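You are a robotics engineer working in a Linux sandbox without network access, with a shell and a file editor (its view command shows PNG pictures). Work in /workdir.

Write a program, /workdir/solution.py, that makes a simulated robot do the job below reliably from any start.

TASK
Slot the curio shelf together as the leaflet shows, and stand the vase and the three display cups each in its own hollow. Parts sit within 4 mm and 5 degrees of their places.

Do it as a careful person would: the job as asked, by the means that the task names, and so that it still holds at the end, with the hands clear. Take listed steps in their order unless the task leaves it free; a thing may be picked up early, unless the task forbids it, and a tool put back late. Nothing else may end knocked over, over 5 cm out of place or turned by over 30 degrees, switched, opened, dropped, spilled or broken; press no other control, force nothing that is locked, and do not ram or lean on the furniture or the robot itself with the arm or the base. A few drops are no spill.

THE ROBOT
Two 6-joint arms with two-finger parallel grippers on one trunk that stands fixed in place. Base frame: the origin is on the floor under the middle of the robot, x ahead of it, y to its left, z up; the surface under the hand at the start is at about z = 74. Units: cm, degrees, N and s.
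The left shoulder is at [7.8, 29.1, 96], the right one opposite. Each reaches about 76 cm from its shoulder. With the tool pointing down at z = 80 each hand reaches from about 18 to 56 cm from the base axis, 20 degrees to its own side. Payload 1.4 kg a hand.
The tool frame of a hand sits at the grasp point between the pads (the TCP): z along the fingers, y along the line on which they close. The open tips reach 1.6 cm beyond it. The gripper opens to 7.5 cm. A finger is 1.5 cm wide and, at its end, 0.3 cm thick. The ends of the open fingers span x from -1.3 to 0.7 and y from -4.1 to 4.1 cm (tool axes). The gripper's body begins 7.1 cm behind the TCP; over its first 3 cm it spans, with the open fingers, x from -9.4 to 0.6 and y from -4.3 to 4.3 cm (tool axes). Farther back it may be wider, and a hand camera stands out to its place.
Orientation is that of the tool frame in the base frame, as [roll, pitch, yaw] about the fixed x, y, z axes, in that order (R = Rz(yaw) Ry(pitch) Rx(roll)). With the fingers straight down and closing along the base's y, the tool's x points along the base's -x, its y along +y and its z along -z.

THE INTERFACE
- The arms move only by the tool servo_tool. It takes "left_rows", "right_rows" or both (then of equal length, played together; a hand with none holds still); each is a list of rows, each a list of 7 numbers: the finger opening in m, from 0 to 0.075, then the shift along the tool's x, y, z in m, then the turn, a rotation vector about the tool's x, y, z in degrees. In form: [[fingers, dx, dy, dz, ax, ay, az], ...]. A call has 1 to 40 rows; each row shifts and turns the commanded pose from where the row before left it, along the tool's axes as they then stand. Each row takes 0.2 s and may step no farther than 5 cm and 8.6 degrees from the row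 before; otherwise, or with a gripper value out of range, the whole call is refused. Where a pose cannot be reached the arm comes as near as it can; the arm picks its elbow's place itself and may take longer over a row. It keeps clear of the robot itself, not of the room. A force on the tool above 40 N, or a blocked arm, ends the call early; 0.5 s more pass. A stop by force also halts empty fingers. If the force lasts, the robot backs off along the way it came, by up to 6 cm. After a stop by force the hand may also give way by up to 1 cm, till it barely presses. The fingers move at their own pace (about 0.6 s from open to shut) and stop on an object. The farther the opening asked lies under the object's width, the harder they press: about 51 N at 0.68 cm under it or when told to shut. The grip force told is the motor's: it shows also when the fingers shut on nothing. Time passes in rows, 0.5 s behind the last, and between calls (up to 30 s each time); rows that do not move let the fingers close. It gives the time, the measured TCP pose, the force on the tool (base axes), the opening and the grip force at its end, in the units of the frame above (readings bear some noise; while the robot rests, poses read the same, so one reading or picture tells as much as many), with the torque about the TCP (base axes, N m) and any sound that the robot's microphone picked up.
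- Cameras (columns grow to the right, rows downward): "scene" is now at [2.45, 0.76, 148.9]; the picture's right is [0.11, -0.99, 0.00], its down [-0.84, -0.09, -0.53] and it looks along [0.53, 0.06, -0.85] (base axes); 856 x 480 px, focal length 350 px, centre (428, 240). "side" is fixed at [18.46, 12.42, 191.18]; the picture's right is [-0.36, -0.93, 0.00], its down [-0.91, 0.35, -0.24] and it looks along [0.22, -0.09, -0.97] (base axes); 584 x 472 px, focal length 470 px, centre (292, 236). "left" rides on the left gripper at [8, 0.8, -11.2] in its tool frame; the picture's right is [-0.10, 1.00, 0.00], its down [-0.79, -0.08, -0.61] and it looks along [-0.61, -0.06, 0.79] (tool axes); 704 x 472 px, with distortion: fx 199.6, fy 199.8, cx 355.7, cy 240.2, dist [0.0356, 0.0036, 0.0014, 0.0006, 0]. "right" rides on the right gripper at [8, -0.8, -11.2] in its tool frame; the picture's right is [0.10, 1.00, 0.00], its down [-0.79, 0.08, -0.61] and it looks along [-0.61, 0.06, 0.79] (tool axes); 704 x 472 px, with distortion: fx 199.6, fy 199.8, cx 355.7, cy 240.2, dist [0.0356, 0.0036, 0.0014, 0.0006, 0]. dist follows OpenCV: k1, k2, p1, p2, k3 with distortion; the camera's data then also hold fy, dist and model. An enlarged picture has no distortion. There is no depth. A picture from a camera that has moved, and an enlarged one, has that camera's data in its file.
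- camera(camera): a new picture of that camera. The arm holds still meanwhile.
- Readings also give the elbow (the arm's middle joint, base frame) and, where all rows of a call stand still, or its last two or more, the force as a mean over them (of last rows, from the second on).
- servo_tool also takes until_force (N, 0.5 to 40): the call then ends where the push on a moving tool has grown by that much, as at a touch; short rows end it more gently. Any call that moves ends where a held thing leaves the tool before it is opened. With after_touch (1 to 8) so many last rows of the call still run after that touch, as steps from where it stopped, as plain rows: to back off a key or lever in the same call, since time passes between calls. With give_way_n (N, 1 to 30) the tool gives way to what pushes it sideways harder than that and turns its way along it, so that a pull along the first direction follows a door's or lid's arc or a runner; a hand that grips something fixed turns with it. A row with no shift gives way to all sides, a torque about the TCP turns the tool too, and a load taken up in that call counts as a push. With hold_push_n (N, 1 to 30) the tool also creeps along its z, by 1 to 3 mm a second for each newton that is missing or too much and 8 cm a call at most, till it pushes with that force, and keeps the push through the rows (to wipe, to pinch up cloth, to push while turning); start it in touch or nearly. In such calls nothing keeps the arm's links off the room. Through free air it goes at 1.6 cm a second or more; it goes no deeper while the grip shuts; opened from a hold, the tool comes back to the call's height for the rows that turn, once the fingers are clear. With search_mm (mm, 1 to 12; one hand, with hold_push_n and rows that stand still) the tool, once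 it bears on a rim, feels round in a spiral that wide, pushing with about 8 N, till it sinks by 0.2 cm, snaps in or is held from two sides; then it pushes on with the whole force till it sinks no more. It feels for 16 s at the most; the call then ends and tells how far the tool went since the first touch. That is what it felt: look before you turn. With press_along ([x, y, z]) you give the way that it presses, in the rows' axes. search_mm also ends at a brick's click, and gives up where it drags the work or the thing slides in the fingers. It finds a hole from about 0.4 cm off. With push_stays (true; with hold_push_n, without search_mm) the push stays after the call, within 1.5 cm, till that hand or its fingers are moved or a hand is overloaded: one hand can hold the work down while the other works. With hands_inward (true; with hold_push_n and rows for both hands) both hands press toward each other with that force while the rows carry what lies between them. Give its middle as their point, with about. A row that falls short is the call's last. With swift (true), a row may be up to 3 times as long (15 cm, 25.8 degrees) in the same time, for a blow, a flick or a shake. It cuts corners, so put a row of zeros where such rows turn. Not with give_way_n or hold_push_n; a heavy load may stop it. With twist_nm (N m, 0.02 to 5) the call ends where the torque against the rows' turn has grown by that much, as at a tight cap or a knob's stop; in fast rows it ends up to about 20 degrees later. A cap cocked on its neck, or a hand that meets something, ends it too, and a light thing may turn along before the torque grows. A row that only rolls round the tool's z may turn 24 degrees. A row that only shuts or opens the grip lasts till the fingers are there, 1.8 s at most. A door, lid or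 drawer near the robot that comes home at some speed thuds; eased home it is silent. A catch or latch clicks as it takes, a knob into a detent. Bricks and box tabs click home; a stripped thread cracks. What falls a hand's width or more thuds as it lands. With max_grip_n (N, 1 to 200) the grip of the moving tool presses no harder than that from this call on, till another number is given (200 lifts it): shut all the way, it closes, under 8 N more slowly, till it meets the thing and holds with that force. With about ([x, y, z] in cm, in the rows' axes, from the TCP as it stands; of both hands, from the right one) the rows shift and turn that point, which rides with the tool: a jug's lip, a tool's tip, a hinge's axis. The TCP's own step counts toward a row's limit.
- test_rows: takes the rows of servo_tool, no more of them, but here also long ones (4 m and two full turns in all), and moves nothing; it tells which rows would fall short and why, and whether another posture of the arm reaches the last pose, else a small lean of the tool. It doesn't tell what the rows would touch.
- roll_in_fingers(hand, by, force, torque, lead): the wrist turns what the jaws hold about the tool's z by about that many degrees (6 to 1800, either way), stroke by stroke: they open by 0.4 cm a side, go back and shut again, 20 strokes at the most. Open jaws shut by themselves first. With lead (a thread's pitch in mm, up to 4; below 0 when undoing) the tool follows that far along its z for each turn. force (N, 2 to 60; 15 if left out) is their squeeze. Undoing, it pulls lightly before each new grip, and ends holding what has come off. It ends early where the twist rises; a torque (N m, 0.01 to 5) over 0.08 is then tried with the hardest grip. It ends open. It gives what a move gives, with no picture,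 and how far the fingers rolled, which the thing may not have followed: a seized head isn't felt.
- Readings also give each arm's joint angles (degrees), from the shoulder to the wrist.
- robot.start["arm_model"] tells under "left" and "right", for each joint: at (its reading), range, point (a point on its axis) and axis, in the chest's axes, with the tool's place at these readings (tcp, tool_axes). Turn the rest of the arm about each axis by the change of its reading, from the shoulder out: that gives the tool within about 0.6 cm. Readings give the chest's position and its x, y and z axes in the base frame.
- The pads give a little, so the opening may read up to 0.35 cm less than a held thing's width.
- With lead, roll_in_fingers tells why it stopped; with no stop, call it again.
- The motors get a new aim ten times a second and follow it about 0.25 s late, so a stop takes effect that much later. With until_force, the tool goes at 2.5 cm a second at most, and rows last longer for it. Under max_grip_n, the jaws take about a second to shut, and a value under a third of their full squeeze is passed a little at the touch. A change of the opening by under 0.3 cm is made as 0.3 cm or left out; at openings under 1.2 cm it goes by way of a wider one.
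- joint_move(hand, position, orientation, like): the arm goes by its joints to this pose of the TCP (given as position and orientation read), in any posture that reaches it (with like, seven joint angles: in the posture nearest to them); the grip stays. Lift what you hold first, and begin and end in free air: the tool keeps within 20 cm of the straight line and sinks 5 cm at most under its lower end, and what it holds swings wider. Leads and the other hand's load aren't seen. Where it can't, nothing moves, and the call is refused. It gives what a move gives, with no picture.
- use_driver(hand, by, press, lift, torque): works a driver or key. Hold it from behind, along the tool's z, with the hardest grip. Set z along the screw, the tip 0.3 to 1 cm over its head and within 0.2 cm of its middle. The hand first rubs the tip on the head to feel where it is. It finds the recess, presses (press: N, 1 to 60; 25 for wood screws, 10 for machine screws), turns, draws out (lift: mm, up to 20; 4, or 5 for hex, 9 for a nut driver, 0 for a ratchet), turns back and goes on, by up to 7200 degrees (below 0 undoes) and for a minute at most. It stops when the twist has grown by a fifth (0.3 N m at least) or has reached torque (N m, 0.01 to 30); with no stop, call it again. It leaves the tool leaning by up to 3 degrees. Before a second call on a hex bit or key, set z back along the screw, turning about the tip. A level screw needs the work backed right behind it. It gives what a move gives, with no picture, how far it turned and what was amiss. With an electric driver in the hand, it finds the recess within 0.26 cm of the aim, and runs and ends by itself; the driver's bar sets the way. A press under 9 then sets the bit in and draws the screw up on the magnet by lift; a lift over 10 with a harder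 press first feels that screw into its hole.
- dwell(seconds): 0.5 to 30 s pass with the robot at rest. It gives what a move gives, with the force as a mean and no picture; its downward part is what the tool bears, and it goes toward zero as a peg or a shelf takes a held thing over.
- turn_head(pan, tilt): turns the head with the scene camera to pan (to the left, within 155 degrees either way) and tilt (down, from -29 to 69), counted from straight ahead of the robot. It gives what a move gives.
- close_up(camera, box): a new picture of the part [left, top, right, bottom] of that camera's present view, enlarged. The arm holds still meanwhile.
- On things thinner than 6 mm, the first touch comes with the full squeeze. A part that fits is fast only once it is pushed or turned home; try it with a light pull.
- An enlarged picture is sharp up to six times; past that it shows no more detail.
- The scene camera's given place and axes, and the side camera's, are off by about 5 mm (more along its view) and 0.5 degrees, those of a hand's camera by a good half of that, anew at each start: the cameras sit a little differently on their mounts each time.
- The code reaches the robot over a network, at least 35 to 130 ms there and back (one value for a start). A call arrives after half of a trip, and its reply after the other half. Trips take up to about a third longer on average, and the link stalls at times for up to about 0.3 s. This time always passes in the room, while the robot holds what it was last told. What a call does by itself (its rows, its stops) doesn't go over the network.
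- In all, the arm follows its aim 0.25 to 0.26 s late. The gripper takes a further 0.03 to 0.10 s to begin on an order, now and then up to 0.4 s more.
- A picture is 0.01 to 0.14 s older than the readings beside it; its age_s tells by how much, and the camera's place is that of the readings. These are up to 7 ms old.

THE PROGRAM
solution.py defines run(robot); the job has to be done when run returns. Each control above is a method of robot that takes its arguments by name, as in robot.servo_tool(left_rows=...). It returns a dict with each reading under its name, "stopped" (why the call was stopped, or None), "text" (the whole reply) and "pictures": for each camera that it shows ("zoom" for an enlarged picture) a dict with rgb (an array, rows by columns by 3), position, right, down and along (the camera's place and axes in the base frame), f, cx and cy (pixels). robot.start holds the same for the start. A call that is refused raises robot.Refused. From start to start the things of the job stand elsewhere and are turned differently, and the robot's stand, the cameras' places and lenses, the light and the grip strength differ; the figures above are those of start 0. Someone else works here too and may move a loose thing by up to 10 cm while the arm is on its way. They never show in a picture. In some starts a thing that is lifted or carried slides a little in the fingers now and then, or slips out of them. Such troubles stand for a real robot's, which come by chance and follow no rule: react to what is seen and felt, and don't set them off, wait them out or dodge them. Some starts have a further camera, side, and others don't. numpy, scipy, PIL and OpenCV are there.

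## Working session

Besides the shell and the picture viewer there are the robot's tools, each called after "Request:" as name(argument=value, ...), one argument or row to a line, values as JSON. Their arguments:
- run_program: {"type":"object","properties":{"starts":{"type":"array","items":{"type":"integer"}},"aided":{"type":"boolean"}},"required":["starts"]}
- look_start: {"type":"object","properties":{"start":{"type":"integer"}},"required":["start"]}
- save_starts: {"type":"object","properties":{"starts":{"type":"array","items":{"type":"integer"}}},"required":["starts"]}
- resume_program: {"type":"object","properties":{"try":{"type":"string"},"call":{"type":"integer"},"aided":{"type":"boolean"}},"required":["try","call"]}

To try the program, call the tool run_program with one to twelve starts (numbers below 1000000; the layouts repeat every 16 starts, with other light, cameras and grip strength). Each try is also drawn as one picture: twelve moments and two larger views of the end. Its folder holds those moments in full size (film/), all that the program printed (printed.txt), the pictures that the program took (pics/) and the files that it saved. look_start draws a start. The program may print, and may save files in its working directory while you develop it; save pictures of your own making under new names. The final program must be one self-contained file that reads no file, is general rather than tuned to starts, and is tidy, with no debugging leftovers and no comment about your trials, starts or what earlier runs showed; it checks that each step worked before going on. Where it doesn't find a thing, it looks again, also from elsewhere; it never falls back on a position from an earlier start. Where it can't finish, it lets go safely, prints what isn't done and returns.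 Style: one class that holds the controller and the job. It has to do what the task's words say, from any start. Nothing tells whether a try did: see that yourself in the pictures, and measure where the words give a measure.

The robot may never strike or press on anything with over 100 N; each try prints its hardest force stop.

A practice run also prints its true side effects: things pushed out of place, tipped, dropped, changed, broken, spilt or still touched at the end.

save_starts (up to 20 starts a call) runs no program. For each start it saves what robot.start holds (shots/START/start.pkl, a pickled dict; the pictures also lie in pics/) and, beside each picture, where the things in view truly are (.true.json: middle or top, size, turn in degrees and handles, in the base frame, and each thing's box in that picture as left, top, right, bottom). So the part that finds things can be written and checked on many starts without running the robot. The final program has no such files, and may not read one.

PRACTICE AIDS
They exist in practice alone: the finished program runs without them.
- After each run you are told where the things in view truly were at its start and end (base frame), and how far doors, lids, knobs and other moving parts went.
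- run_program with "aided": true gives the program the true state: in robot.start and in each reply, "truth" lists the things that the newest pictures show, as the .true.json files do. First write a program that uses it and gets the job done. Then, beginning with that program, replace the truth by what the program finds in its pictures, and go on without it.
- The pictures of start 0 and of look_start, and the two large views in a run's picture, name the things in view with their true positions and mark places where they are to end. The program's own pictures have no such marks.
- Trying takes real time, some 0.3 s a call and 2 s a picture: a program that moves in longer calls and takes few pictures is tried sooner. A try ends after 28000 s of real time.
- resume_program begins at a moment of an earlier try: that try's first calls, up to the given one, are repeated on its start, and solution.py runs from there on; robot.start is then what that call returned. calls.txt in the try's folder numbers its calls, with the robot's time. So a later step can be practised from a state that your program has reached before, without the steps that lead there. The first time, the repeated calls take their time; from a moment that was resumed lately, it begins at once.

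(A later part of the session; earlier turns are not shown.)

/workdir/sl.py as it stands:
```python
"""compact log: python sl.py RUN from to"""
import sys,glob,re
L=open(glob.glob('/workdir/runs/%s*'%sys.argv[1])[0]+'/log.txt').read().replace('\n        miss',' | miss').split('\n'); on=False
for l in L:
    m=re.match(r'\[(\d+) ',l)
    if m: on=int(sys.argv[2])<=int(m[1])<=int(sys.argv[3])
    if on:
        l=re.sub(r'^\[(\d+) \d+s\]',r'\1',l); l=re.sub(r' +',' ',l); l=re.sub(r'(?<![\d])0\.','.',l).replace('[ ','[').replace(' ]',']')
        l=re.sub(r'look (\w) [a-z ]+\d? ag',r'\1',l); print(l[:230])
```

```bash
cd /workdir; python sl.py 036_start146 229 330 | cut -c1-170 | grep -v "SURVEY" | head -60; echo; python sl.py 036_start145 328 365 | cut -c1-170
```

```text
229 TAKE left vase w 4.9 at [-.46 . -1.19] q [-4. 58. 67. 37. 92. 9.]
231 l .86/.84 hand [.04 -.12 .05] .3° part [-.07 .03 .19] 1.0°
233 l .81/.74 hand [-.06 -.01 .03] .0° part [-.06 -.03 .07] .4°
235 l .84/.81 hand [.04 .04 .02] .1° part [.02 -.01 -.05] .1°
236 width 4.75 20.3
238 l .75/.73 hand [-.15 -.12 -.26] .7° part [-.01 .02 .06] .3°
238 HANDOVER vase [36.59 10. 102.36] cost 5.5
241 l .71/.78 hand [-.01 -.05 -.03] .5° part [.01 .02 -.] .2°
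241 TAKE right vase w 2.6 at [.72 -. 4.74] q [35. 6. 135. -59. 35. -28.]
244 r .68/.81 hand [-.73 .4 .31] .8° part [-.05 -.01 .04] 1.1° err [.22 .07 -.08]
247 r .69/.82 hand [-.01 -.03 .03] .0° part [-.06 -.02 .01] .1° err [.24 -.01 .01]
250 r .70/.83 hand [-.06 -.03 .02] .1° part [-.03 .02 -.] .2° err [.17 .06 -.01]
 !! call 251 ['stopped in row 1 (right hand): the held thing left the tool; the commanded pose is now the measured one'] [10.3, -9.5, .0, 126.6, 20.0, 28.2, -73.6] [34.6,
Setback: the right hand has no hold of the vase.
261 HANDOVER vase [36.59 10. 102.36] cost 5.4
263 l .71/.76 hand [.03 -.13 .12] .5° part [.01 .01 1.25] 3.8°
263 TAKE right vase w 2.6 at [.72 -. 4.74] q [32. 9. 139. -71. 31. -26.]
266 r .69/.84 hand [-.65 .35 .29] .5° part [-.05 -.05 .03] .5° err [.18 .05 .01]
269 r .72/.84 hand [-.06 .08 .09] .7° part [-.04 -. .] .1° err [.2 -.04 .09]
272 r .74/.85 hand [-.09 -.07 .05] .1° part [-.01 .02 -.03] .2° err [.22 -.01 .07]
Setback: the right hand has no hold of the vase.
282 HANDOVER vase [40.42 2.5 92.59] cost 4.9
284 l .57/.74 hand [.1 .01 -.01] .2° part [.04 .01 .22] 4.0°
284 TAKE right vase w 2.6 at [.66 -. 4.86] q [25. 7. 139. -38. 37. -34.]
287 r .75/.87 hand [-.11 .26 .06] .2° part [.01 .01 .01] .3° err [.21 .14 -.01]
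290 r .75/.87 hand [-.02 .01 .03] .1° part [-.03 .01 .01] .1° err [.23 .19 .02]
293 r .71/.86 hand [-.01 .05 -.05] .3° part [-. -.02 .] .1° err [.22 .13 .01]
294 width 2.52 19.5
298 r .63/.74 hand [.01 -.03 -.01] .0° part [.03 .02 .03] .2°
298 PLACE right vase on plinth
301 r .61/.80 hand [.34 -.54 -.28] .6° part [.05 .04 -.05] .7° err [.02 -.07 -.02] | miss .63 above [2.18 2.18] lean 1.4 at [-.18 -.61]
301 watch left
303 l .66/.80 hand [.11 .15 -.14] .3° part [-. .01 .05] .2°
307 r .78/.82 hand [.03 -.06 -.04] .2° part [-.06 -.03 .07] .6° err [.15 .03 -.07] | miss .25 above [.23 .23] lean 1.0 at [-.22 -.12]
311 r .77/.82 hand [. .05 .01] .0° part [-.01 -. -.02] .6° err [.09 .08 -.03] | miss .17 above [1.17 1.17] lean .6 at [-.05 .16]
315 r .80/.83 hand [.04 -.02 .03] .1° part [-. -.01 .02] .1° err [.11 .1 -.02] | miss .19 above [.58 .58] lean .2 at [-.19 .02]
319 r .76/.82 hand [-.03 .03 .02] .1° part [-. -. -.01] .3° err [.12 .08 -.03] | miss .13 above [.27 .27] lean .5 at [-.06 .11]
324 r .79/.81 hand [-.02 -.03 -.17] .1° part [-.07 -.02 .] .1° err [.15 .04 .] | miss .08 above [. .] lean .1 at [-.04 .08]
324 placed real 1011s robot 677s
330 TAKE left short upright 3 w 5.8 at [1.43 . 2.39] q [45. 59. 77. -10. 48. -21.]

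328 SURVEY 2s missing [] built 5 strays {'vase': ([41.7, 25.7, 76.5], .0, [([41.8, 25.8, 76.5], 88)])} off {}
328 TAKE left vase w 4.9 at [-.46 . -.21] q [7. 31. 118. 16. 99. 37.]
330 l .87/.87 hand [-.19 -.5 .27] .4° part [-.01 -.03 .1] 1.0°
332 l .86/.88 hand [-.05 -.01 -.02] .2° part [-.02 -.01 .04] .5°
334 l .81/.83 hand [.01 . .03] .2° part [. .01 -.] .2°
335 width 4.71 17.4
 !! call 336 ['stopped in row 12 (left hand): the held thing left the tool; the commanded pose is now the measured one'] [6.1, 27.0, .0, 112.6, 25.7, 99.1, 35.5] [.0, -9.
Setback: the left arm stopped: stopped in row 12 (left hand): the held thing left the tool; the commanded pose is now the measured one.
343 SURVEY 2s missing [] built 5 strays {'vase': ([41.2, 24.8, 76.5], -.0, [([41.3, 24.9, 76.5], 88)])} off {}
343 TAKE left vase w 4.9 at [-.46 . -.21] q [8. 31. 118. 16. 101. 38.]
345 l .86/.86 hand [-.23 -.44 .17] .4° part [. -.01 .08] 1.1°
347 l .86/.87 hand [.02 -. .08] .1° part [-.02 .01 .06] .5°
349 l .80/.82 hand [.02 -. .] .1° part [.01 -. -.] .1°
 ** call 350 bud vase at [41.6 24.3 76.4] 117.0 nearest known [41.3 24.9 76.5]
350 width 4.72 17.6
352 l .79/.86 hand [-.02 -.08 -.09] .3° part [-.05 -.02 .13] .4°
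352 HANDOVER vase [40.56 9.14 98.06] cost 4.5
354 l .61/.80 hand [.03 .2 .3] .6° part [.01 . -.02] .2°
354 TAKE right vase w 2.6 at [.65 .12 4.86] q [58. 9. 107. 4. 94. -61.]
357 r .76/.76 hand [-.37 .38 -.16] .9° part [.05 -.03 .04] .3° err [. .06 .05]
360 r .67/.78 hand [-.04 -.02 -.06] .1° part [.06 -.02 .02] .2° err [.06 .11 .14]
363 r .70/.79 hand [.06 -.05 .09] .2° part [-. .01 .] .7° err [.08 .08 .08]
364 width 2.61 16.9
```

```bash
cd /workdir; cat cfg.py; wc -l src/*.py
```

```text
DROP=0.0; KINDS=''; STEPS_MAX=8; HEIGHT=(1.5,3.3); SLIP={'vase':1,'upright':.15,'board':.3,'cup':.3}
   201 src/a_geometry.py
   397 src/b_shapes.py
   145 src/c_vision.py
   578 src/e_world.py
   203 src/f_arms.py
   232 src/g_plan.py
   420 src/h_job.py
  2176 total
```

```bash
cd /workdir; cat src/a_geometry.py src/b_shapes.py
```

```text
"""Slots the curio shelf together and stands the vase and the cups in their hollows.

The program keeps a model of the parts, the hands and the cameras, and fits its edges to the
pictures. For each step of the leaflet it plans a grip, with a hand-over if need be, brings the
part over its place under the cameras, lowers it and looks whether it sits there. After a
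setback it draws back, surveys the table anew and goes on from what it sees.

Lengths are in cm and joint angles in degrees. A pose is a 4 x 4 matrix; a twist is a
shift followed by a rotation vector in radians. Most helpers also take stacks of them.
"""
from contextlib import suppress
from functools import partial
from itertools import pairwise, product
from types import SimpleNamespace

import cv2
import numpy as np
from numpy.linalg import inv, norm
from scipy.linalg import block_diag
from scipy.optimize import nnls
from scipy.spatial import ConvexHull
from scipy.spatial.transform import Rotation

# ---------------------------------------------------------------------------- geometry

X, Y, Z = np.eye(3)
SAME = np.eye(4)
NO_POINTS = np.empty((0, 3))
DEGREE = np.pi / 180
TABLE = 74.0


def unit(v):
    return v / np.maximum(norm(v, axis=-1, keepdims=True), 1e-12)


def dot(a, b):
    return (a * b).sum(-1)


def twist(v):
    """The pose that a twist leads to."""
    v = np.array(v, float)
    pose = np.tile(SAME, v.shape[:-1] + (1, 1))
    turns = Rotation.from_rotvec(v[..., 3:].reshape(-1, 3)).as_matrix()
    pose[..., :3, :3] = turns.reshape(v.shape[:-1] + (3, 3))
    pose[..., :3, 3] = v[..., :3]
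    return pose


def untwist(pose):
    turns = Rotation.from_matrix(pose[..., :3, :3].reshape(-1, 3, 3)).as_rotvec()
    return np.concatenate([pose[..., :3, 3], turns.reshape(pose.shape[:-2] + (3,))], -1)


def nudged(pose, v):
    """The pose after a twist about its own origin, along the axes in which it is given."""
    moved = twist(v + np.zeros(pose.shape[:-2] + (6,)))
    moved[..., :3, :3] = moved[..., :3, :3] @ pose[..., :3, :3]
    moved[..., :3, 3] += pose[..., :3, 3]
    return moved


def offset(start, end):
    """The twist that nudges one pose to another."""
    step = end @ inv(start)
    step[..., :3, 3] = end[..., :3, 3] - start[..., :3, 3]
    return untwist(step)


def shift(x=0.0, y=0.0, z=0.0):
    return twist(np.stack(np.broadcast_arrays(x, y, z, 0, 0, 0), -1))


def turn(axis, degrees):
    return twist(np.multiply.outer(np.radians(degrees), np.r_[0, 0, 0, axis]))


def frame(axes, origin):
    """The pose with these columns, made exactly orthogonal."""
    u, _, v = np.linalg.svd(axes)
    return np.vstack([np.c_[u @ v, origin], SAME[3]])


def rotate(pose, vectors):
    return vectors @ np.swapaxes(pose[..., :3, :3], -1, -2)


def carry(pose, points):
    return rotate(pose, points) + pose[..., None, :3, 3]


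def heading(pose):
    return np.degrees(np.arctan2(pose[..., 1, 0], pose[..., 0, 0]))


def lean(pose):
    return np.degrees(np.arccos(np.clip(pose[..., 2, 2], -1, 1)))


def spread(shifts, degrees):
    """The covariance of a twist with these standard deviations."""
    return np.diag(np.r_[np.ones(3) * shifts, np.ones(3) * degrees * DEGREE] ** 2 + 1e-10)


def stretched(way):
    """The covariance of a shift along a line, with this vector as its standard deviation."""
    return block_diag(np.outer(way, way), np.zeros((3, 3)))


def levered(covariance, lever):
    """The covariance of the same twists, told about a point this far from their centre."""
    change = np.eye(6)
    change[:3, 3:] = np.cross(np.eye(3), lever).T
    return change @ covariance @ change.T


# ---------------------------------------------------------------------------- the arms

SIDES = {"left": 1, "right": -1}
OTHER = {"left": "right", "right": "left"}
# Joint by joint, from the shoulder out; the third of the seven readings is always zero.
LOWEST = np.array([-148, -88, 2, -88, 2, -118.0])
HIGHEST = np.array([173, 118, 175, 88, 178, 118.0])
COMMAND_RANGE = LOWEST + [1, 1, 15, 1, 1, 1], HIGHEST - 1
PARKED = np.array([0, -10, 75, 50, 90, 0.0])
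UPPER_ARM, FOREARM, ELBOW_BEND = 26.4, 25.22, 13.76
LEAST_BEND = 9
WRIST_LINK = 7.4
WRIST_TO_TOOL = np.array([4.32, 0, 16.68])
HAND_CENTRE = np.array([-4, 0, -12.0])
# By how many degrees a joint trails its command, its N cm for each degree that it gives, and
# the turn after which it trails steadily.
FRICTION = np.array([0.35, 0.9, 1.15, 0.75, 0.7, 0.7])
STIFFNESS = np.array([140, 140, 140, 17.5, 17.5, 17.5])
RUN_UP = np.array([1.0, 1.0, 2.0, 2.0, 2.0, 2.0])
# How reluctant each joint is to take part in a small motion.
CALM_ELBOW = np.array([0, 0, 0.15, 0, 0, 0])
STILL_ELBOW = np.array([0, 1e6, 1e6, 0, 0, 0])


def joint_axes(sign):
    return np.array([-sign * Z, Y, Y, Y, -sign * X, -sign * Z])


def arm_frames(sign, joints):
    """The frames behind the six joints, then the tool's, in the chest's frame."""
    links = [shift(6, 30 * sign), shift(2), shift(z=UPPER_ARM),
             turn(Y, -ELBOW_BEND) @ shift(z=FOREARM) @ turn(Y, ELBOW_BEND),
             shift(z=WRIST_LINK) @ turn(X, 90 * sign), SAME]
    frames = [SAME]
    for k, axis in enumerate(joint_axes(sign)):
        frames.append(frames[-1] @ links[k] @ turn(axis, joints[..., k]))
    return np.stack(frames[1:] + [frames[-1] @ shift(*WRIST_TO_TOOL)], -3)


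def arm_joints(sign, tool, least_bend):
    """The joint angles for a tool pose in the chest's frame, and the reach left over."""
    x, z = tool[..., :3, 0], tool[..., :3, 2]
    wrist = tool[..., :3, 3] - tool[..., :3, :3] @ WRIST_TO_TOOL - [6, 30 * sign, 0]
    outward = unit(wrist * [1, 1, 0])
    across = np.cross(Z, outward)
    pitch = np.arctan2(dot(z, outward), z[..., 2]) % (2 * np.pi)
    link = np.sin(pitch)[..., None] * outward + np.cos(pitch)[..., None] * Z
    unrolled = np.cross(across, link)
    out = dot(wrist, outward) - 2 - WRIST_LINK * np.sin(pitch)
    up = wrist[..., 2] - WRIST_LINK * np.cos(pitch)
    span = np.hypot(out, up)
    bend = np.arccos(np.clip((span ** 2 - UPPER_ARM ** 2 - FOREARM ** 2)
                             / (2 * UPPER_ARM * FOREARM), -1, np.cos(least_bend * DEGREE)))
    shoulder = np.arctan2(out, up) - np.arctan2(FOREARM * np.sin(bend),
                                                UPPER_ARM + FOREARM * np.cos(bend))
    elbow = bend + ELBOW_BEND * DEGREE
    joints = [-sign * np.arctan2(outward[..., 1], outward[..., 0]), shoulder, elbow,
              pitch - shoulder - elbow, np.arccos(np.clip(-sign * dot(z, across), -1, 1)),
              -sign * np.arctan2(dot(np.cross(unrolled, x), z), dot(unrolled, x))]
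    return np.degrees(np.stack(joints, -1)), UPPER_ARM + FOREARM - span


def jacobian(sign, frames, point):
    """The twist of a point on the hand for one degree of each joint, one row a joint."""
    axes = np.einsum("...kij,kj->...ki", frames[..., :6, :3, :3], joint_axes(sign))
    levers = point[..., None, :] - frames[..., :6, :3, 3]
    return np.concatenate([np.cross(axes, levers), axes], -1) * DEGREE


def paced(sign, corners, speed):
    """Joint angles, one set a row, that ease along a line with these corners."""
    dense = np.vstack([np.linspace(a, b, 8, endpoint=False) for a, b in pairwise(corners)]
                      + [corners[-1]])
    tools = arm_frames(sign, dense)[:, -1]
    steps = offset(tools[:-1], tools[1:])
    effort = np.max([norm(steps[:, :3], axis=1), norm(steps[:, 3:], axis=1) / (1.9 * DEGREE),
                     np.abs(np.diff(dense, axis=0)).max(1) / 2.5], 0)
    effort = np.r_[0, np.cumsum(effort + 1e-9)]
    rows = np.arange(1, int(effort[-1] / speed) + 5)
    pace = np.minimum(np.minimum(rows / 2, rows[::-1] / 4), 1)
    return np.stack([np.interp(np.cumsum(pace) / pace.sum() * effort[-1], effort, angles)
                     for angles in dense.T], 1)


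# ---------------------------------------------------------------------------- the kit

EDGE_STEP = 0.1
TENON = 1.4
THICKNESS = 1.2
ROUNDING = np.array([0.02, 0.05, 0.07])
HOLLOW_DEPTH = 0.3
HALF_TURN = turn(Z, 180)
FLIP = turn(X, 180)
HALF_TURNS = np.array([SAME, HALF_TURN, FLIP, FLIP @ HALF_TURN])

# Mean and spread of redness, blueness and lightness, as logarithms against the table top.
COLOURS = {
    "table": ((0, 0, 0), (0.05, 0.04, 0.45)),
    "dark wood": ((0.22, -0.13, -1.1), (0.1, 0.1, 0.4)),
    "red wood": ((0.47, -0.4, -0.8), (0.13, 0.16, 0.5)),
    "pale wood": ((0.04, -0.25, -0.15), (0.08, 0.12, 0.5)),
    "white": ((-0.03, 0.1, 0.2), (0.05, 0.05, 0.25)),
    "blue": ((-0.25, 0.55, -0.9), (0.2, 0.3, 0.7)),
    "yellow": ((0.22, -0.9, -0.65), (0.13, 0.35, 0.7)),
    "red": ((0.9, -0.4, -1.1), (0.3, 0.3, 0.7)),
}


def solid(corners):
    """A convex solid: its planes, and a ball around it."""
    corners = np.asarray(corners, float)
    centre = corners.mean(0)
    planes = np.unique(ConvexHull(corners).equations.round(5), axis=0)
    return planes, centre, norm(corners - centre, axis=1).max()


def block(low, high):
    return solid(list(product(*zip(low, high))))


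def placed(pose, solids):
    back = inv(pose)
    return [(planes @ back, carry(pose, centre)[0], radius) for planes, centre, radius in solids]


def padded(solids, by):
    return [(planes - [0, 0, 0, by], centre, radius + 2 * by) for planes, centre, radius in solids]


def clearance(points, solids, enough=np.inf):
    """The distance of each point to the nearest solid, told up to `enough`."""
    flat = points.reshape(-1, 3)
    gap = np.full(len(flat), float(enough))
    for planes, centre, radius in solids:
        near = np.flatnonzero(dot(flat - centre, flat - centre) < (radius + enough) ** 2)
        outside = (planes[:, :3] @ flat[near].T + planes[:, 3:]).max(0)
        gap[near] = np.minimum(gap[near], outside)
    return gap.reshape(points.shape[:-1])


def hidden(eye, points, solids):
    """Which of the points lie clearly behind a solid, seen from the eye."""
    rays = unit(points - eye)
    points = points - 0.3 * rays
    behind = np.zeros(len(points), bool)
    for planes, centre, radius in solids:
        tangent = np.sqrt(max(dot(centre - eye, centre - eye) - radius ** 2, 0)) or -np.inf
        near = np.flatnonzero(rays @ (centre - eye) > tangent)
        start = planes[:, :3] @ eye + planes[:, 3] + 0.03
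        change = (points[near] - eye) @ planes[:, :3].T + 1e-9
        crossing = -start / change
        enters = np.where(change < 0, crossing, 0).max(1, initial=0)
        behind[near] |= enters < np.where(change > 0, crossing, 1).min(1, initial=1)
    return behind


def edge(start, end, faces, widths=(9, 9)):
    """Samples of an edge: point, direction, the two faces' normals and their widths.

    The direction's length is the sample's weight; the few of a short edge count for more."""
    start, end = np.array(start, float), np.array(end, float)
    way, length = unit(end - start), norm(end - start)
    along = np.arange(0.12, length - 0.1, EDGE_STEP)[:, None]
    weight = np.clip(np.sqrt(3 / length), 0.5, 2)
    common = np.concatenate([weight * way, *faces, widths])
    return np.c_[start + along * way, np.tile(common, (len(along), 1))]


def ring(centre, radius, normal):
    """Samples of a round edge on a flat face."""
    angle = np.arange(0, 2 * np.pi, EDGE_STEP / radius)[:, None]
    spokes = np.cos(angle) * Y + np.sin(angle) * np.cross(normal, Y)
    return np.c_[centre + radius * spokes, np.cross(normal, spokes),
                 np.tile(np.r_[normal, normal, 9, 9], (len(angle), 1))]


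def border(corners, normal):
    """The edges between these corners on a flat face."""
    return [edge(a, b, (normal, normal)) for a, b in zip(corners, np.roll(corners, 1, 0))]


def slab(size, colour, slots=(), hollow=None, legs=0):
    """A board or block, with slots at these places along it and a hollow (place, radius).

    Like every shape it has its half sizes, its edges, the convex solids that fill it, points
    inside and outside its colour, and a cloud of points that spans it."""
    half, axes, edges = np.array(size) / 2, np.eye(3), []
    body = half - legs / 2 * Z
    for k, s, t in product(range(3), (-1, 1), (-1, 1)):
        i, j = (k + 1) % 3, (k + 2) % 3
        middle, reach = half - body + body * (s * axes[i] + t * axes[j]), body * axes[k]
        edges.append(edge(middle - reach, middle + reach, (s * axes[i], t * axes[j]),
                          (size[j], size[i])))
    mouth = np.array([[-1, -1, 0], [1, -1, 0], [1, 1, 0], [-1, 1, 0]]) * [0.65, 1.65, 0]
    for x, side in product(slots, (1,) if legs else (1, -1)):
        edges += border(mouth + [x, 0, side * half[2]], side * Z)
    if hollow:
        edges.append(ring(np.array([hollow[0], 0, half[2]]), hollow[1], Z))
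    rim = [(x, y, 1) for x in np.linspace(-1, 1, 6) for y in (-1, 1)] + [(-1, 0, 1), (1, 0, 1)]
    return SimpleNamespace(
        half=half, colour=colour, hollow=hollow,
        edges=np.vstack(edges), solids=[block(-half, half)],
        inside=np.vstack([rim * (half - [0.7, 0.7, 0.3]), rim * half * [0.8, 0.65, 0.7]]),
        outside=rim * (half + [1.3, 1.3, -0.3]),
        cloud=np.vstack([rim * half, rim * half * [1, 1, -1]]))


def upright(body, holes):
    """A plate with rounded edges and a chamfered tenon at each end."""
    shoulder, edges, solids = body / 2, [], [block((-0.6, -2.9, -body / 2), (0.6, 2.9, body / 2))]
    neck, tip = shoulder + TENON - 0.3, shoulder + TENON
    face, side, end = np.array([0.6, 2.9, shoulder]) - ROUNDING
    for s in (-1, 1):
        edges += [ring(np.array([0.6 * s, 0, z]), 1.1, s * X) for z in holes]
        edges += [edge((face * s, side * t, -end), (face * s, side * t, end),
                       (s * X, t * Y), (5.8, 1.2)) for t in (-1, 1)]
    for s, up in product((-1, 1), (-1, 1)):
        z0, z1, z2 = up * end, up * neck, up * tip
        bevel_x, bevel_y = unit(1.2 * s * X + up * Z), unit(1.2 * s * Y + up * Z)
        edges += [
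            edge((-face, side * s, z0), (face, side * s, z0), (s * Y, up * Z), (body, 1.3)),
            edge((0.35 * s, -1.35, z2), (0.35 * s, 1.35, z2), (bevel_x, up * Z), (0.2, 0.2)),
            edge((-0.35, 1.35 * s, z2), (0.35, 1.35 * s, z2), (bevel_y, up * Z), (0.2, 0.2)),
            edge((0.6 * s, -1.6, z1), (0.6 * s, 1.6, z1), (bevel_x, s * X), (0.2, 0.2))]
        for t in (-1, 1):
            x, faces = face * t, (t * X, s * Y)
            edges += [edge((x, 1.6 * s, z0), (x, side * s, z0), (t * X, up * Z), (body, 1.2)),
                      edge((x, 1.6 * s, z0), (x, 1.6 * s, z1), faces, (3.2, 1.2)),
                      edge((x, 1.6 * s, z1), (0.35 * t, 1.35 * s, z2),
                           (unit(1.2 * t * X + up * Z), bevel_y), (0.2, 0.2))]
    corners = np.array(list(product((-1, 1), repeat=3)))
    solids.append(solid(np.vstack([corners * [0.6, 1.6, neck], corners * [0.35, 1.35, tip]])))
    rim = [(0, y, z) for z in np.linspace(-1, 1, 4) for y in (-1, 1)]
    half = np.array([0.6, 2.9, tip])
    return SimpleNamespace(
        half=half, colour="red wood", edges=np.vstack(edges), solids=solids,
        inside=np.vstack([rim * np.array([0, 2.2, shoulder - 0.6]), [Z * neck, -Z * neck]]),
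        outside=rim * (half + 1.3),
        cloud=np.vstack([corners * [0.6, 2.9, shoulder], corners * [0.4, 1.4, tip],
                         rim * half * 0.6]))


def vessel(profile, colour, waist=None):
    """A round thing from its (radius, height) profile; convex above and below the waist."""
    profile = np.array(profile, float) - [0, np.max(profile, 0)[1] / 2]
    arc = np.r_[0, np.cumsum(norm(np.diff(profile, axis=0), axis=1))]
    fine = np.stack([np.interp(np.arange(0, arc[-1], 0.04), arc, p) for p in profile.T], 1)
    slope = unit(np.gradient(cv2.GaussianBlur(fine, (1, 7), 0, borderType=cv2.BORDER_REPLICATE),
                             axis=0))

    def spun(section, count):
        turns = turn(Z, np.linspace(0, 360, count + 1))
        return rotate(turns, np.insert(section, 1, 0, axis=1))

    pieces = [profile[1:-1]] if waist is None else [profile[1:waist + 1], profile[waist:-1]]
    radius, top = profile.max(0)
    return SimpleNamespace(
        half=np.array([radius, radius, top]), colour=colour, edges=None,
        surface=np.concatenate([spun(fine, 90), spun(slope[:, ::-1] * [1, -1], 90)], -1),
        solids=[solid(spun(np.r_[p[:-1:2], p[-1:]], 10).reshape(-1, 3)) for p in pieces],
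        inside=spun(profile[2:-1:2] * [0.55, 0.9], 4)[1:].reshape(-1, 3),
        outside=spun(np.array([[radius + 1.6, 0]]), 8)[1:].reshape(-1, 3),
        cloud=spun(profile[1:-1:2], 8)[1:].reshape(-1, 3))


def leaflet():
    """The folded card that stands behind the plinth."""
    half = np.array([21.1, 9.65, 13.05])
    face = np.array([[-1, -1, -1], [1, -1, -1], [1, 0.58, 1], [-1, 0.58, 1]]) * half
    rim = np.vstack([np.linspace(a, b, 6) for a, b in zip(face, np.roll(face, 1, 0))])
    middle = face.mean(0)
    return SimpleNamespace(
        half=half, colour="white", edges=np.vstack(border(face, unit(Z - 1.7 * Y))),
        solids=[solid(np.vstack([face, face[:2] * [1, -1, 1]]))], cloud=rim,
        inside=middle + (rim - middle) * 0.96, outside=middle + (rim - middle) * 1.06)


CUP = [(1.1, 0), (1.34, 0), (1.36, 0.21), (1.6, 0.32), (1.96, 0.61), (2.22, 1.04), (2.34, 1.6),
       (2.4, 2.3), (2.52, 2.62), (2.56, 2.78), (2.46, 2.88), (2.33, 2.92), (2.18, 2.85),
       (2.08, 2.63)]
VASE = [(1.3, 0), (1.65, 0), (1.75, 0.4), (2.07, 1.71), (2.41, 3.1), (2.48, 4.7), (2.2, 5.7),
        (1.05, 7.3), (1.02, 8.2), (1.03, 9.0), (1.33, 9.46), (1.26, 9.6), (1.0, 9.6)]
POSTS = [f"short upright {k}" for k in range(1, 6)]
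UPRIGHTS = POSTS + ["tall upright"]
BOARDS = ["long board", "medium board", "short board"]
VESSELS = ["blue cup", "yellow cup", "red cup", "vase"]
ONE_WAY = ["plinth", "long board", "medium board"]
SHAPES = {
    "leaflet": leaflet(),
    "plinth": slab((33, 11, 2.6), "dark wood", (-13.5, 0.5, 13.5), (7, 2), legs=0.6),
    "rack": slab((18, 17, 2), "pale wood"),
    "long board": slab((23, 5.8, 1.2), "red wood", (-9.5, -5.2, 4.8, 9.5), (-0.2, 1.75)),
    "medium board": slab((18, 5.8, 1.2), "red wood", (-7, 1, 7), (-3.3, 1.75)),
    "short board": slab((15, 5.8, 1.2), "red wood", (-5, 5), (0, 1.75)),
    "tall upright": upright(13.2, (-3.3, 3.3)),
    **dict.fromkeys(POSTS, upright(6, (0,))),
    **{f"{colour} cup": vessel(CUP, colour) for colour in ("blue", "yellow", "red")},
    "vase": vessel(VASE, "white", waist=7),
}

# The leaflet's steps: the part, where its underside's middle goes in the plinth's frame,
# and the steps on which it rests.
STEPS = [
    ("short upright", -13.5, -0.1, ()), ("short upright", 0.5, -0.1, ()),
    ("tall upright", 13.5, -0.1, ()),
    ("medium board", -6.5, 7.3, (0, 1)),
    ("blue cup", -9.8, 8.5 - HOLLOW_DEPTH, (3,)), ("vase", 7, 0.9, ()),
    ("short upright", -5.5, 7.1, (3,)),
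    ("long board", 4, 14.5, (2, 6)),
    ("yellow cup", 3.8, 15.7 - HOLLOW_DEPTH, (7,)),
    ("short upright", -1.2, 14.3, (7,)), ("short upright", 8.8, 14.3, (7,)),
    ("short board", 3.8, 21.7, (9, 10)),
    ("red cup", 3.8, 22.9 - HOLLOW_DEPTH, (11,)),
]


def parts_for(step):
    return POSTS if STEPS[step][0] == "short upright" else [STEPS[step][0]]


def seat(step):
    """The pose of a step's part in the plinth's frame."""
    return shift(STEPS[step][1], 0, STEPS[step][2] + SHAPES[parts_for(step)[0]].half[2])


def rack_seats(name):
    """The poses in which an upright can stand in the rack, in the rack's frame."""
    x, y = np.transpose(list(product((-6, 0, 6), (-4.8, 4.8))))
    return shift(x, y, 1 - TENON + SHAPES[name].half[2])


def feet(name):
    """The points of a part that have to meet their slots, tenons or hollow."""
    length, _, half = SHAPES[name].half
    aside = X * (length - 2) if name in BOARDS else Y * 1.6 * (name in UPRIGHTS)
    return np.array([aside, -aside]) - half * Z


def rests(name):
    """The ways in which a part can rest on the table: its pose there and the yaws to try."""
    half = SHAPES[name].half
    standing, lying = shift(z=half[2]), shift(z=half[0]) @ turn(Y, 90)
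    if name == "leaflet":
        return [(standing, range(-124, -54, 2))]
    if name == "vase":
        return [(standing, [0]), (lying, range(0, 360, 15))]
    if name in VESSELS:
        return [(standing, [0]), (standing @ FLIP, [0])]
    return [(lying if name in UPRIGHTS else standing, range(0, 180, 5))]


def safe_rests(name):
    """The poses in which a part can be set down on the table, the steadiest first."""
    rest = rests(name)[0][0]
    if name in VESSELS:
        return [rest] if name == "vase" else [rest, rest @ FLIP]
    on_edge = shift(z=SHAPES[name].half[1]) @ turn(X, [90, -90])
    return [rest, rest @ (HALF_TURN if name in UPRIGHTS else FLIP), *on_edge]


def symmetries(name):
    """The turns that leave a part looking the same."""
    if name in VESSELS:
        return turn(Z, np.arange(0, 360, 20))
    if name in UPRIGHTS:
        return HALF_TURNS
    return np.array([SAME] if name in ONE_WAY else [SAME, HALF_TURN])


# ---------------------------------------------------------------------------- the hands

WIDE_OPEN = 7.5
FINGERTIP = 1.6
# The hand in the tool's frame: one finger with its pad at y = 0, the body and the camera.
FINGER = np.array([(-0.9, 0, 1.6), (0.7, 0, 1.6), (-0.9, 0.3, 1.6), (0.7, 0.3, 1.6),
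                   (-10.2, 0, -5.6), (0.9, 0, -5.6), (-10.2, 2.3, -5.6), (0.9, 2.3, -5.6),
                   (-9.4, 0, -7.1), (0.6, 2.3, -7.1), (0.6, 0, -7.1), (-9.4, 2.3, -7.1)])
FINGER_SOLIDS = {side: [solid(FINGER * [1, side, 1])] for side in (-1, 1)}
HAND_SOLIDS = [block((-9.4, -4.3, -10.1), (0.6, 4.3, -7.1)),
               block((-7.6, -3.3, -19), (-1, 3.3, -10))]
CAMERA_SOLIDS = [block((7.3, -2, -13.8), (10.3, 2, -10.8)),
                 block((-1, -1.3, -13.5), (8, 1.3, -11.5))]
# The arm's links and the chest, each in its own frame, and the space that the hands leave free.
LINK_SOLIDS = [block((-3.5, -3.5, -3), (3.5, 3.5, UPPER_ARM + 3))]
WRIST_SOLIDS = [block((-10, -3.3, 4), (3, 3.3, 10.6))]
CHEST_SOLIDS = [block((-15, -41, -10), (15.8, 41, -6.3))]
BODY_SPACE = [block((-15, -42, -11), (17.3, 42, -5.5)), block((-8, -4, -7), (4, 4, 60))]

# Balls that fill the hand: their centres, the side to which each opens, and their radii.
FINGER_BALLS = [(-0.7, 1.45, 0.15), (0.5, 1.45, 0.15), (-2, 0, 0.35), (0.4, 0, 0.35),
                (-4, -2.3, 0.65), (-1.8, -2.3, 0.65), (0.2, -2.3, 0.65), (-6.6, -4, 0.9),
                (-0.1, -4, 0.9)] + [(x, -5.9, 1.15) for x in (-9, -6, -3, -0.3)]
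BALL_CENTRES, BALL_SIDES, BALL_RADII = np.hsplit(np.array(
    [(x, side * r, z, side, r) for x, z, r in FINGER_BALLS for side in (-1, 1)]
    + [(x, y, -8.6, 0, 1.7) for x in (-7.8, -4.4, -1) for y in (-2.7, 0, 2.7)]
    + [(-4.3, 0, -13, 0, 3.5), (1, 0, -12.5, 0, 1.3), (4.5, 0, -12.5, 0, 1.3),
       (8.8, -0.7, -12.3, 0, 1.5), (8.8, 0.7, -12.3, 0, 1.5)]), [3, 4])
WRIST_BALLS = np.array([(0, 0, WRIST_LINK), (-6.5, 0, WRIST_LINK)])
# The same with the seven balls of the forearm and wrist, and the room that each should have.
ARM_RADII = np.r_[BALL_RADII[:, 0], np.full(7, 4.3)]
ARM_MARGINS = np.r_[0.5 + 0.13 * norm(BALL_CENTRES - FINGERTIP * Z, axis=1), np.full(7, 3.5)]


def hand_balls(opening):
    return BALL_CENTRES + np.multiply.outer(opening, BALL_SIDES * Y / 2)


def hand_solids(opening):
    return HAND_SOLIDS + [s for side, finger in FINGER_SOLIDS.items()
                          for s in placed(shift(y=side * opening / 2), finger)]


def grips(turns, points, yaws, tilts, beyond, width, opening, cost=0.0):
    """Grips from above on the part turned in these ways, with the fingertips reaching
    `beyond` each point. A positive tilt lowers the side of the hand that has the camera."""
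    found = []
    for turned, point, yaw, tilt in product(turns, points, yaws, tilts):
        corner = 0 if beyond else 0.8 * abs(np.sin(tilt * DEGREE))
        pose = (turned @ shift(*(point + corner * Z)) @ turn(Z, yaw) @ turn(Y, 180 - tilt)
                @ shift(0.1 + 0.2 * beyond, 0, beyond - FINGERTIP))
        found.append(SimpleNamespace(pose=pose, width=width, opening=opening, cost=(
            cost + ((tilt - 12) / 50) ** 2 + (point[0] / 9) ** 2)))
    return found


def regripped(grip, pose):
    return SimpleNamespace(**{**vars(grip), "pose": pose})


def grips_for(name):
    """The grips in which a hand can hold a part, as tool poses in the part's frame.

    A board is held across its width, by its faces, or by the wall between a slot and its end;
    an upright by its faces from an end, across its width, or by its faces from a side; a vessel
    by its rim or, once it has tipped over, by its belly."""
    length, _, top = SHAPES[name].half
    flat, around = range(-35, 41, 10), range(0, 360, 20)
    if name in BOARDS:
        wall = 1.85 if name == "short board" else 1.35
        return (grips([SAME, FLIP], [(x, 0, -0.4) for x in (-4, -2, 0, 2, 4)], (0, 180), flat, 0,
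                      5.8, WIDE_OPEN)
                + grips(turn(X, [90, -90]), [(x, 0, 1.6) for x in (-2.5, 0, 2.5)], (0, 180),
                        range(-30, 46, 15), 1.3, THICKNESS, 3.6)
                + grips(HALF_TURNS, [(length - wall / 2, 0, -0.3)], (90, 270), range(5, 46, 10),
                        0, wall, wall + 0.9, cost=2))
    if name in UPRIGHTS:
        return (grips(HALF_TURNS, [(0, 0, top - 2.3)], (90,), range(-30, 81, 10), 1.2,
                      THICKNESS, 3.6)
                + grips(HALF_TURNS @ turn(Y, 90), [(x, 0, -0.4) for x in (2.6 - top, 0, top - 2.6)],
                        (0,), flat, 0, 5.8, WIDE_OPEN, cost=1)
                + grips(HALF_TURNS @ turn(X, 90), [(0, y, 1.6) for y in (4 - top, 0, top - 4)],
                        (90,), (-20, 0, 20, 40), 1.3, THICKNESS, 3.6, cost=4))
    if name == "vase":
        mouth, belly = (0, 0, top - 0.3), (0, 0, -0.7)
        return (grips([SAME], [mouth], range(0, 360, 10), range(-20, 81, 10), 0.9, 2.6, 5)
                + grips([SAME], [belly], range(0, 360, 30), (-110, -90, -70, 90, 110), 1, 4.9, 7,
                        cost=2))
    return (grips([SAME], [(0, 0, top - 0.2)], around, range(-20, 79, 7), 1.2, 5.1, 7)
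            + grips([FLIP], [(0, 0, 1.35 - top)], around, range(-20, 61, 10), 0.9, 4.8, 7, cost=2))


def clashes(givers, takers):
    """For each pair of grips on one part, the cost of the two hands' nearness."""
    def gaps(holders, others):
        ways = np.array([g.pose for g in others])[:, None] @ shift(z=[0, -2.5, -5])
        balls = carry(ways, hand_balls([[g.opening] for g in others]))
        hands = [placed(g.pose, hand_solids(g.opening) + CAMERA_SOLIDS) for g in holders]
        return np.array([(clearance(balls, hand, 6) - BALL_RADII.T).min((1, 2)) for hand in hands])

    gap = np.minimum(gaps(givers, takers), gaps(takers, givers).T)
    return np.where(gap > 0.9, 2 * np.maximum(1 - gap / 3, 0), np.inf)


GRIPS = {name: grips_for(name) for name in BOARDS + UPRIGHTS + VESSELS}
# The shut fingers set in a board's hollow, and an empty hand pointed at a spot from afar.
HOOKS = {name: grips(turn(X, [-25, 0, 25]), [(SHAPES[name].hollow[0], 0, 0.6 - HOLLOW_DEPTH)],
                     range(0, 360, 30), (-20, 0, 20, 40), 0, 0, 0) for name in BOARDS}
WATCHES = [grip for distance in (15, 22, 32) for grip in grips(
    [SAME], [np.zeros(3)], range(0, 360, 15), (20, 35, 50, 65), -distance, WIDE_OPEN, WIDE_OPEN)]
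```

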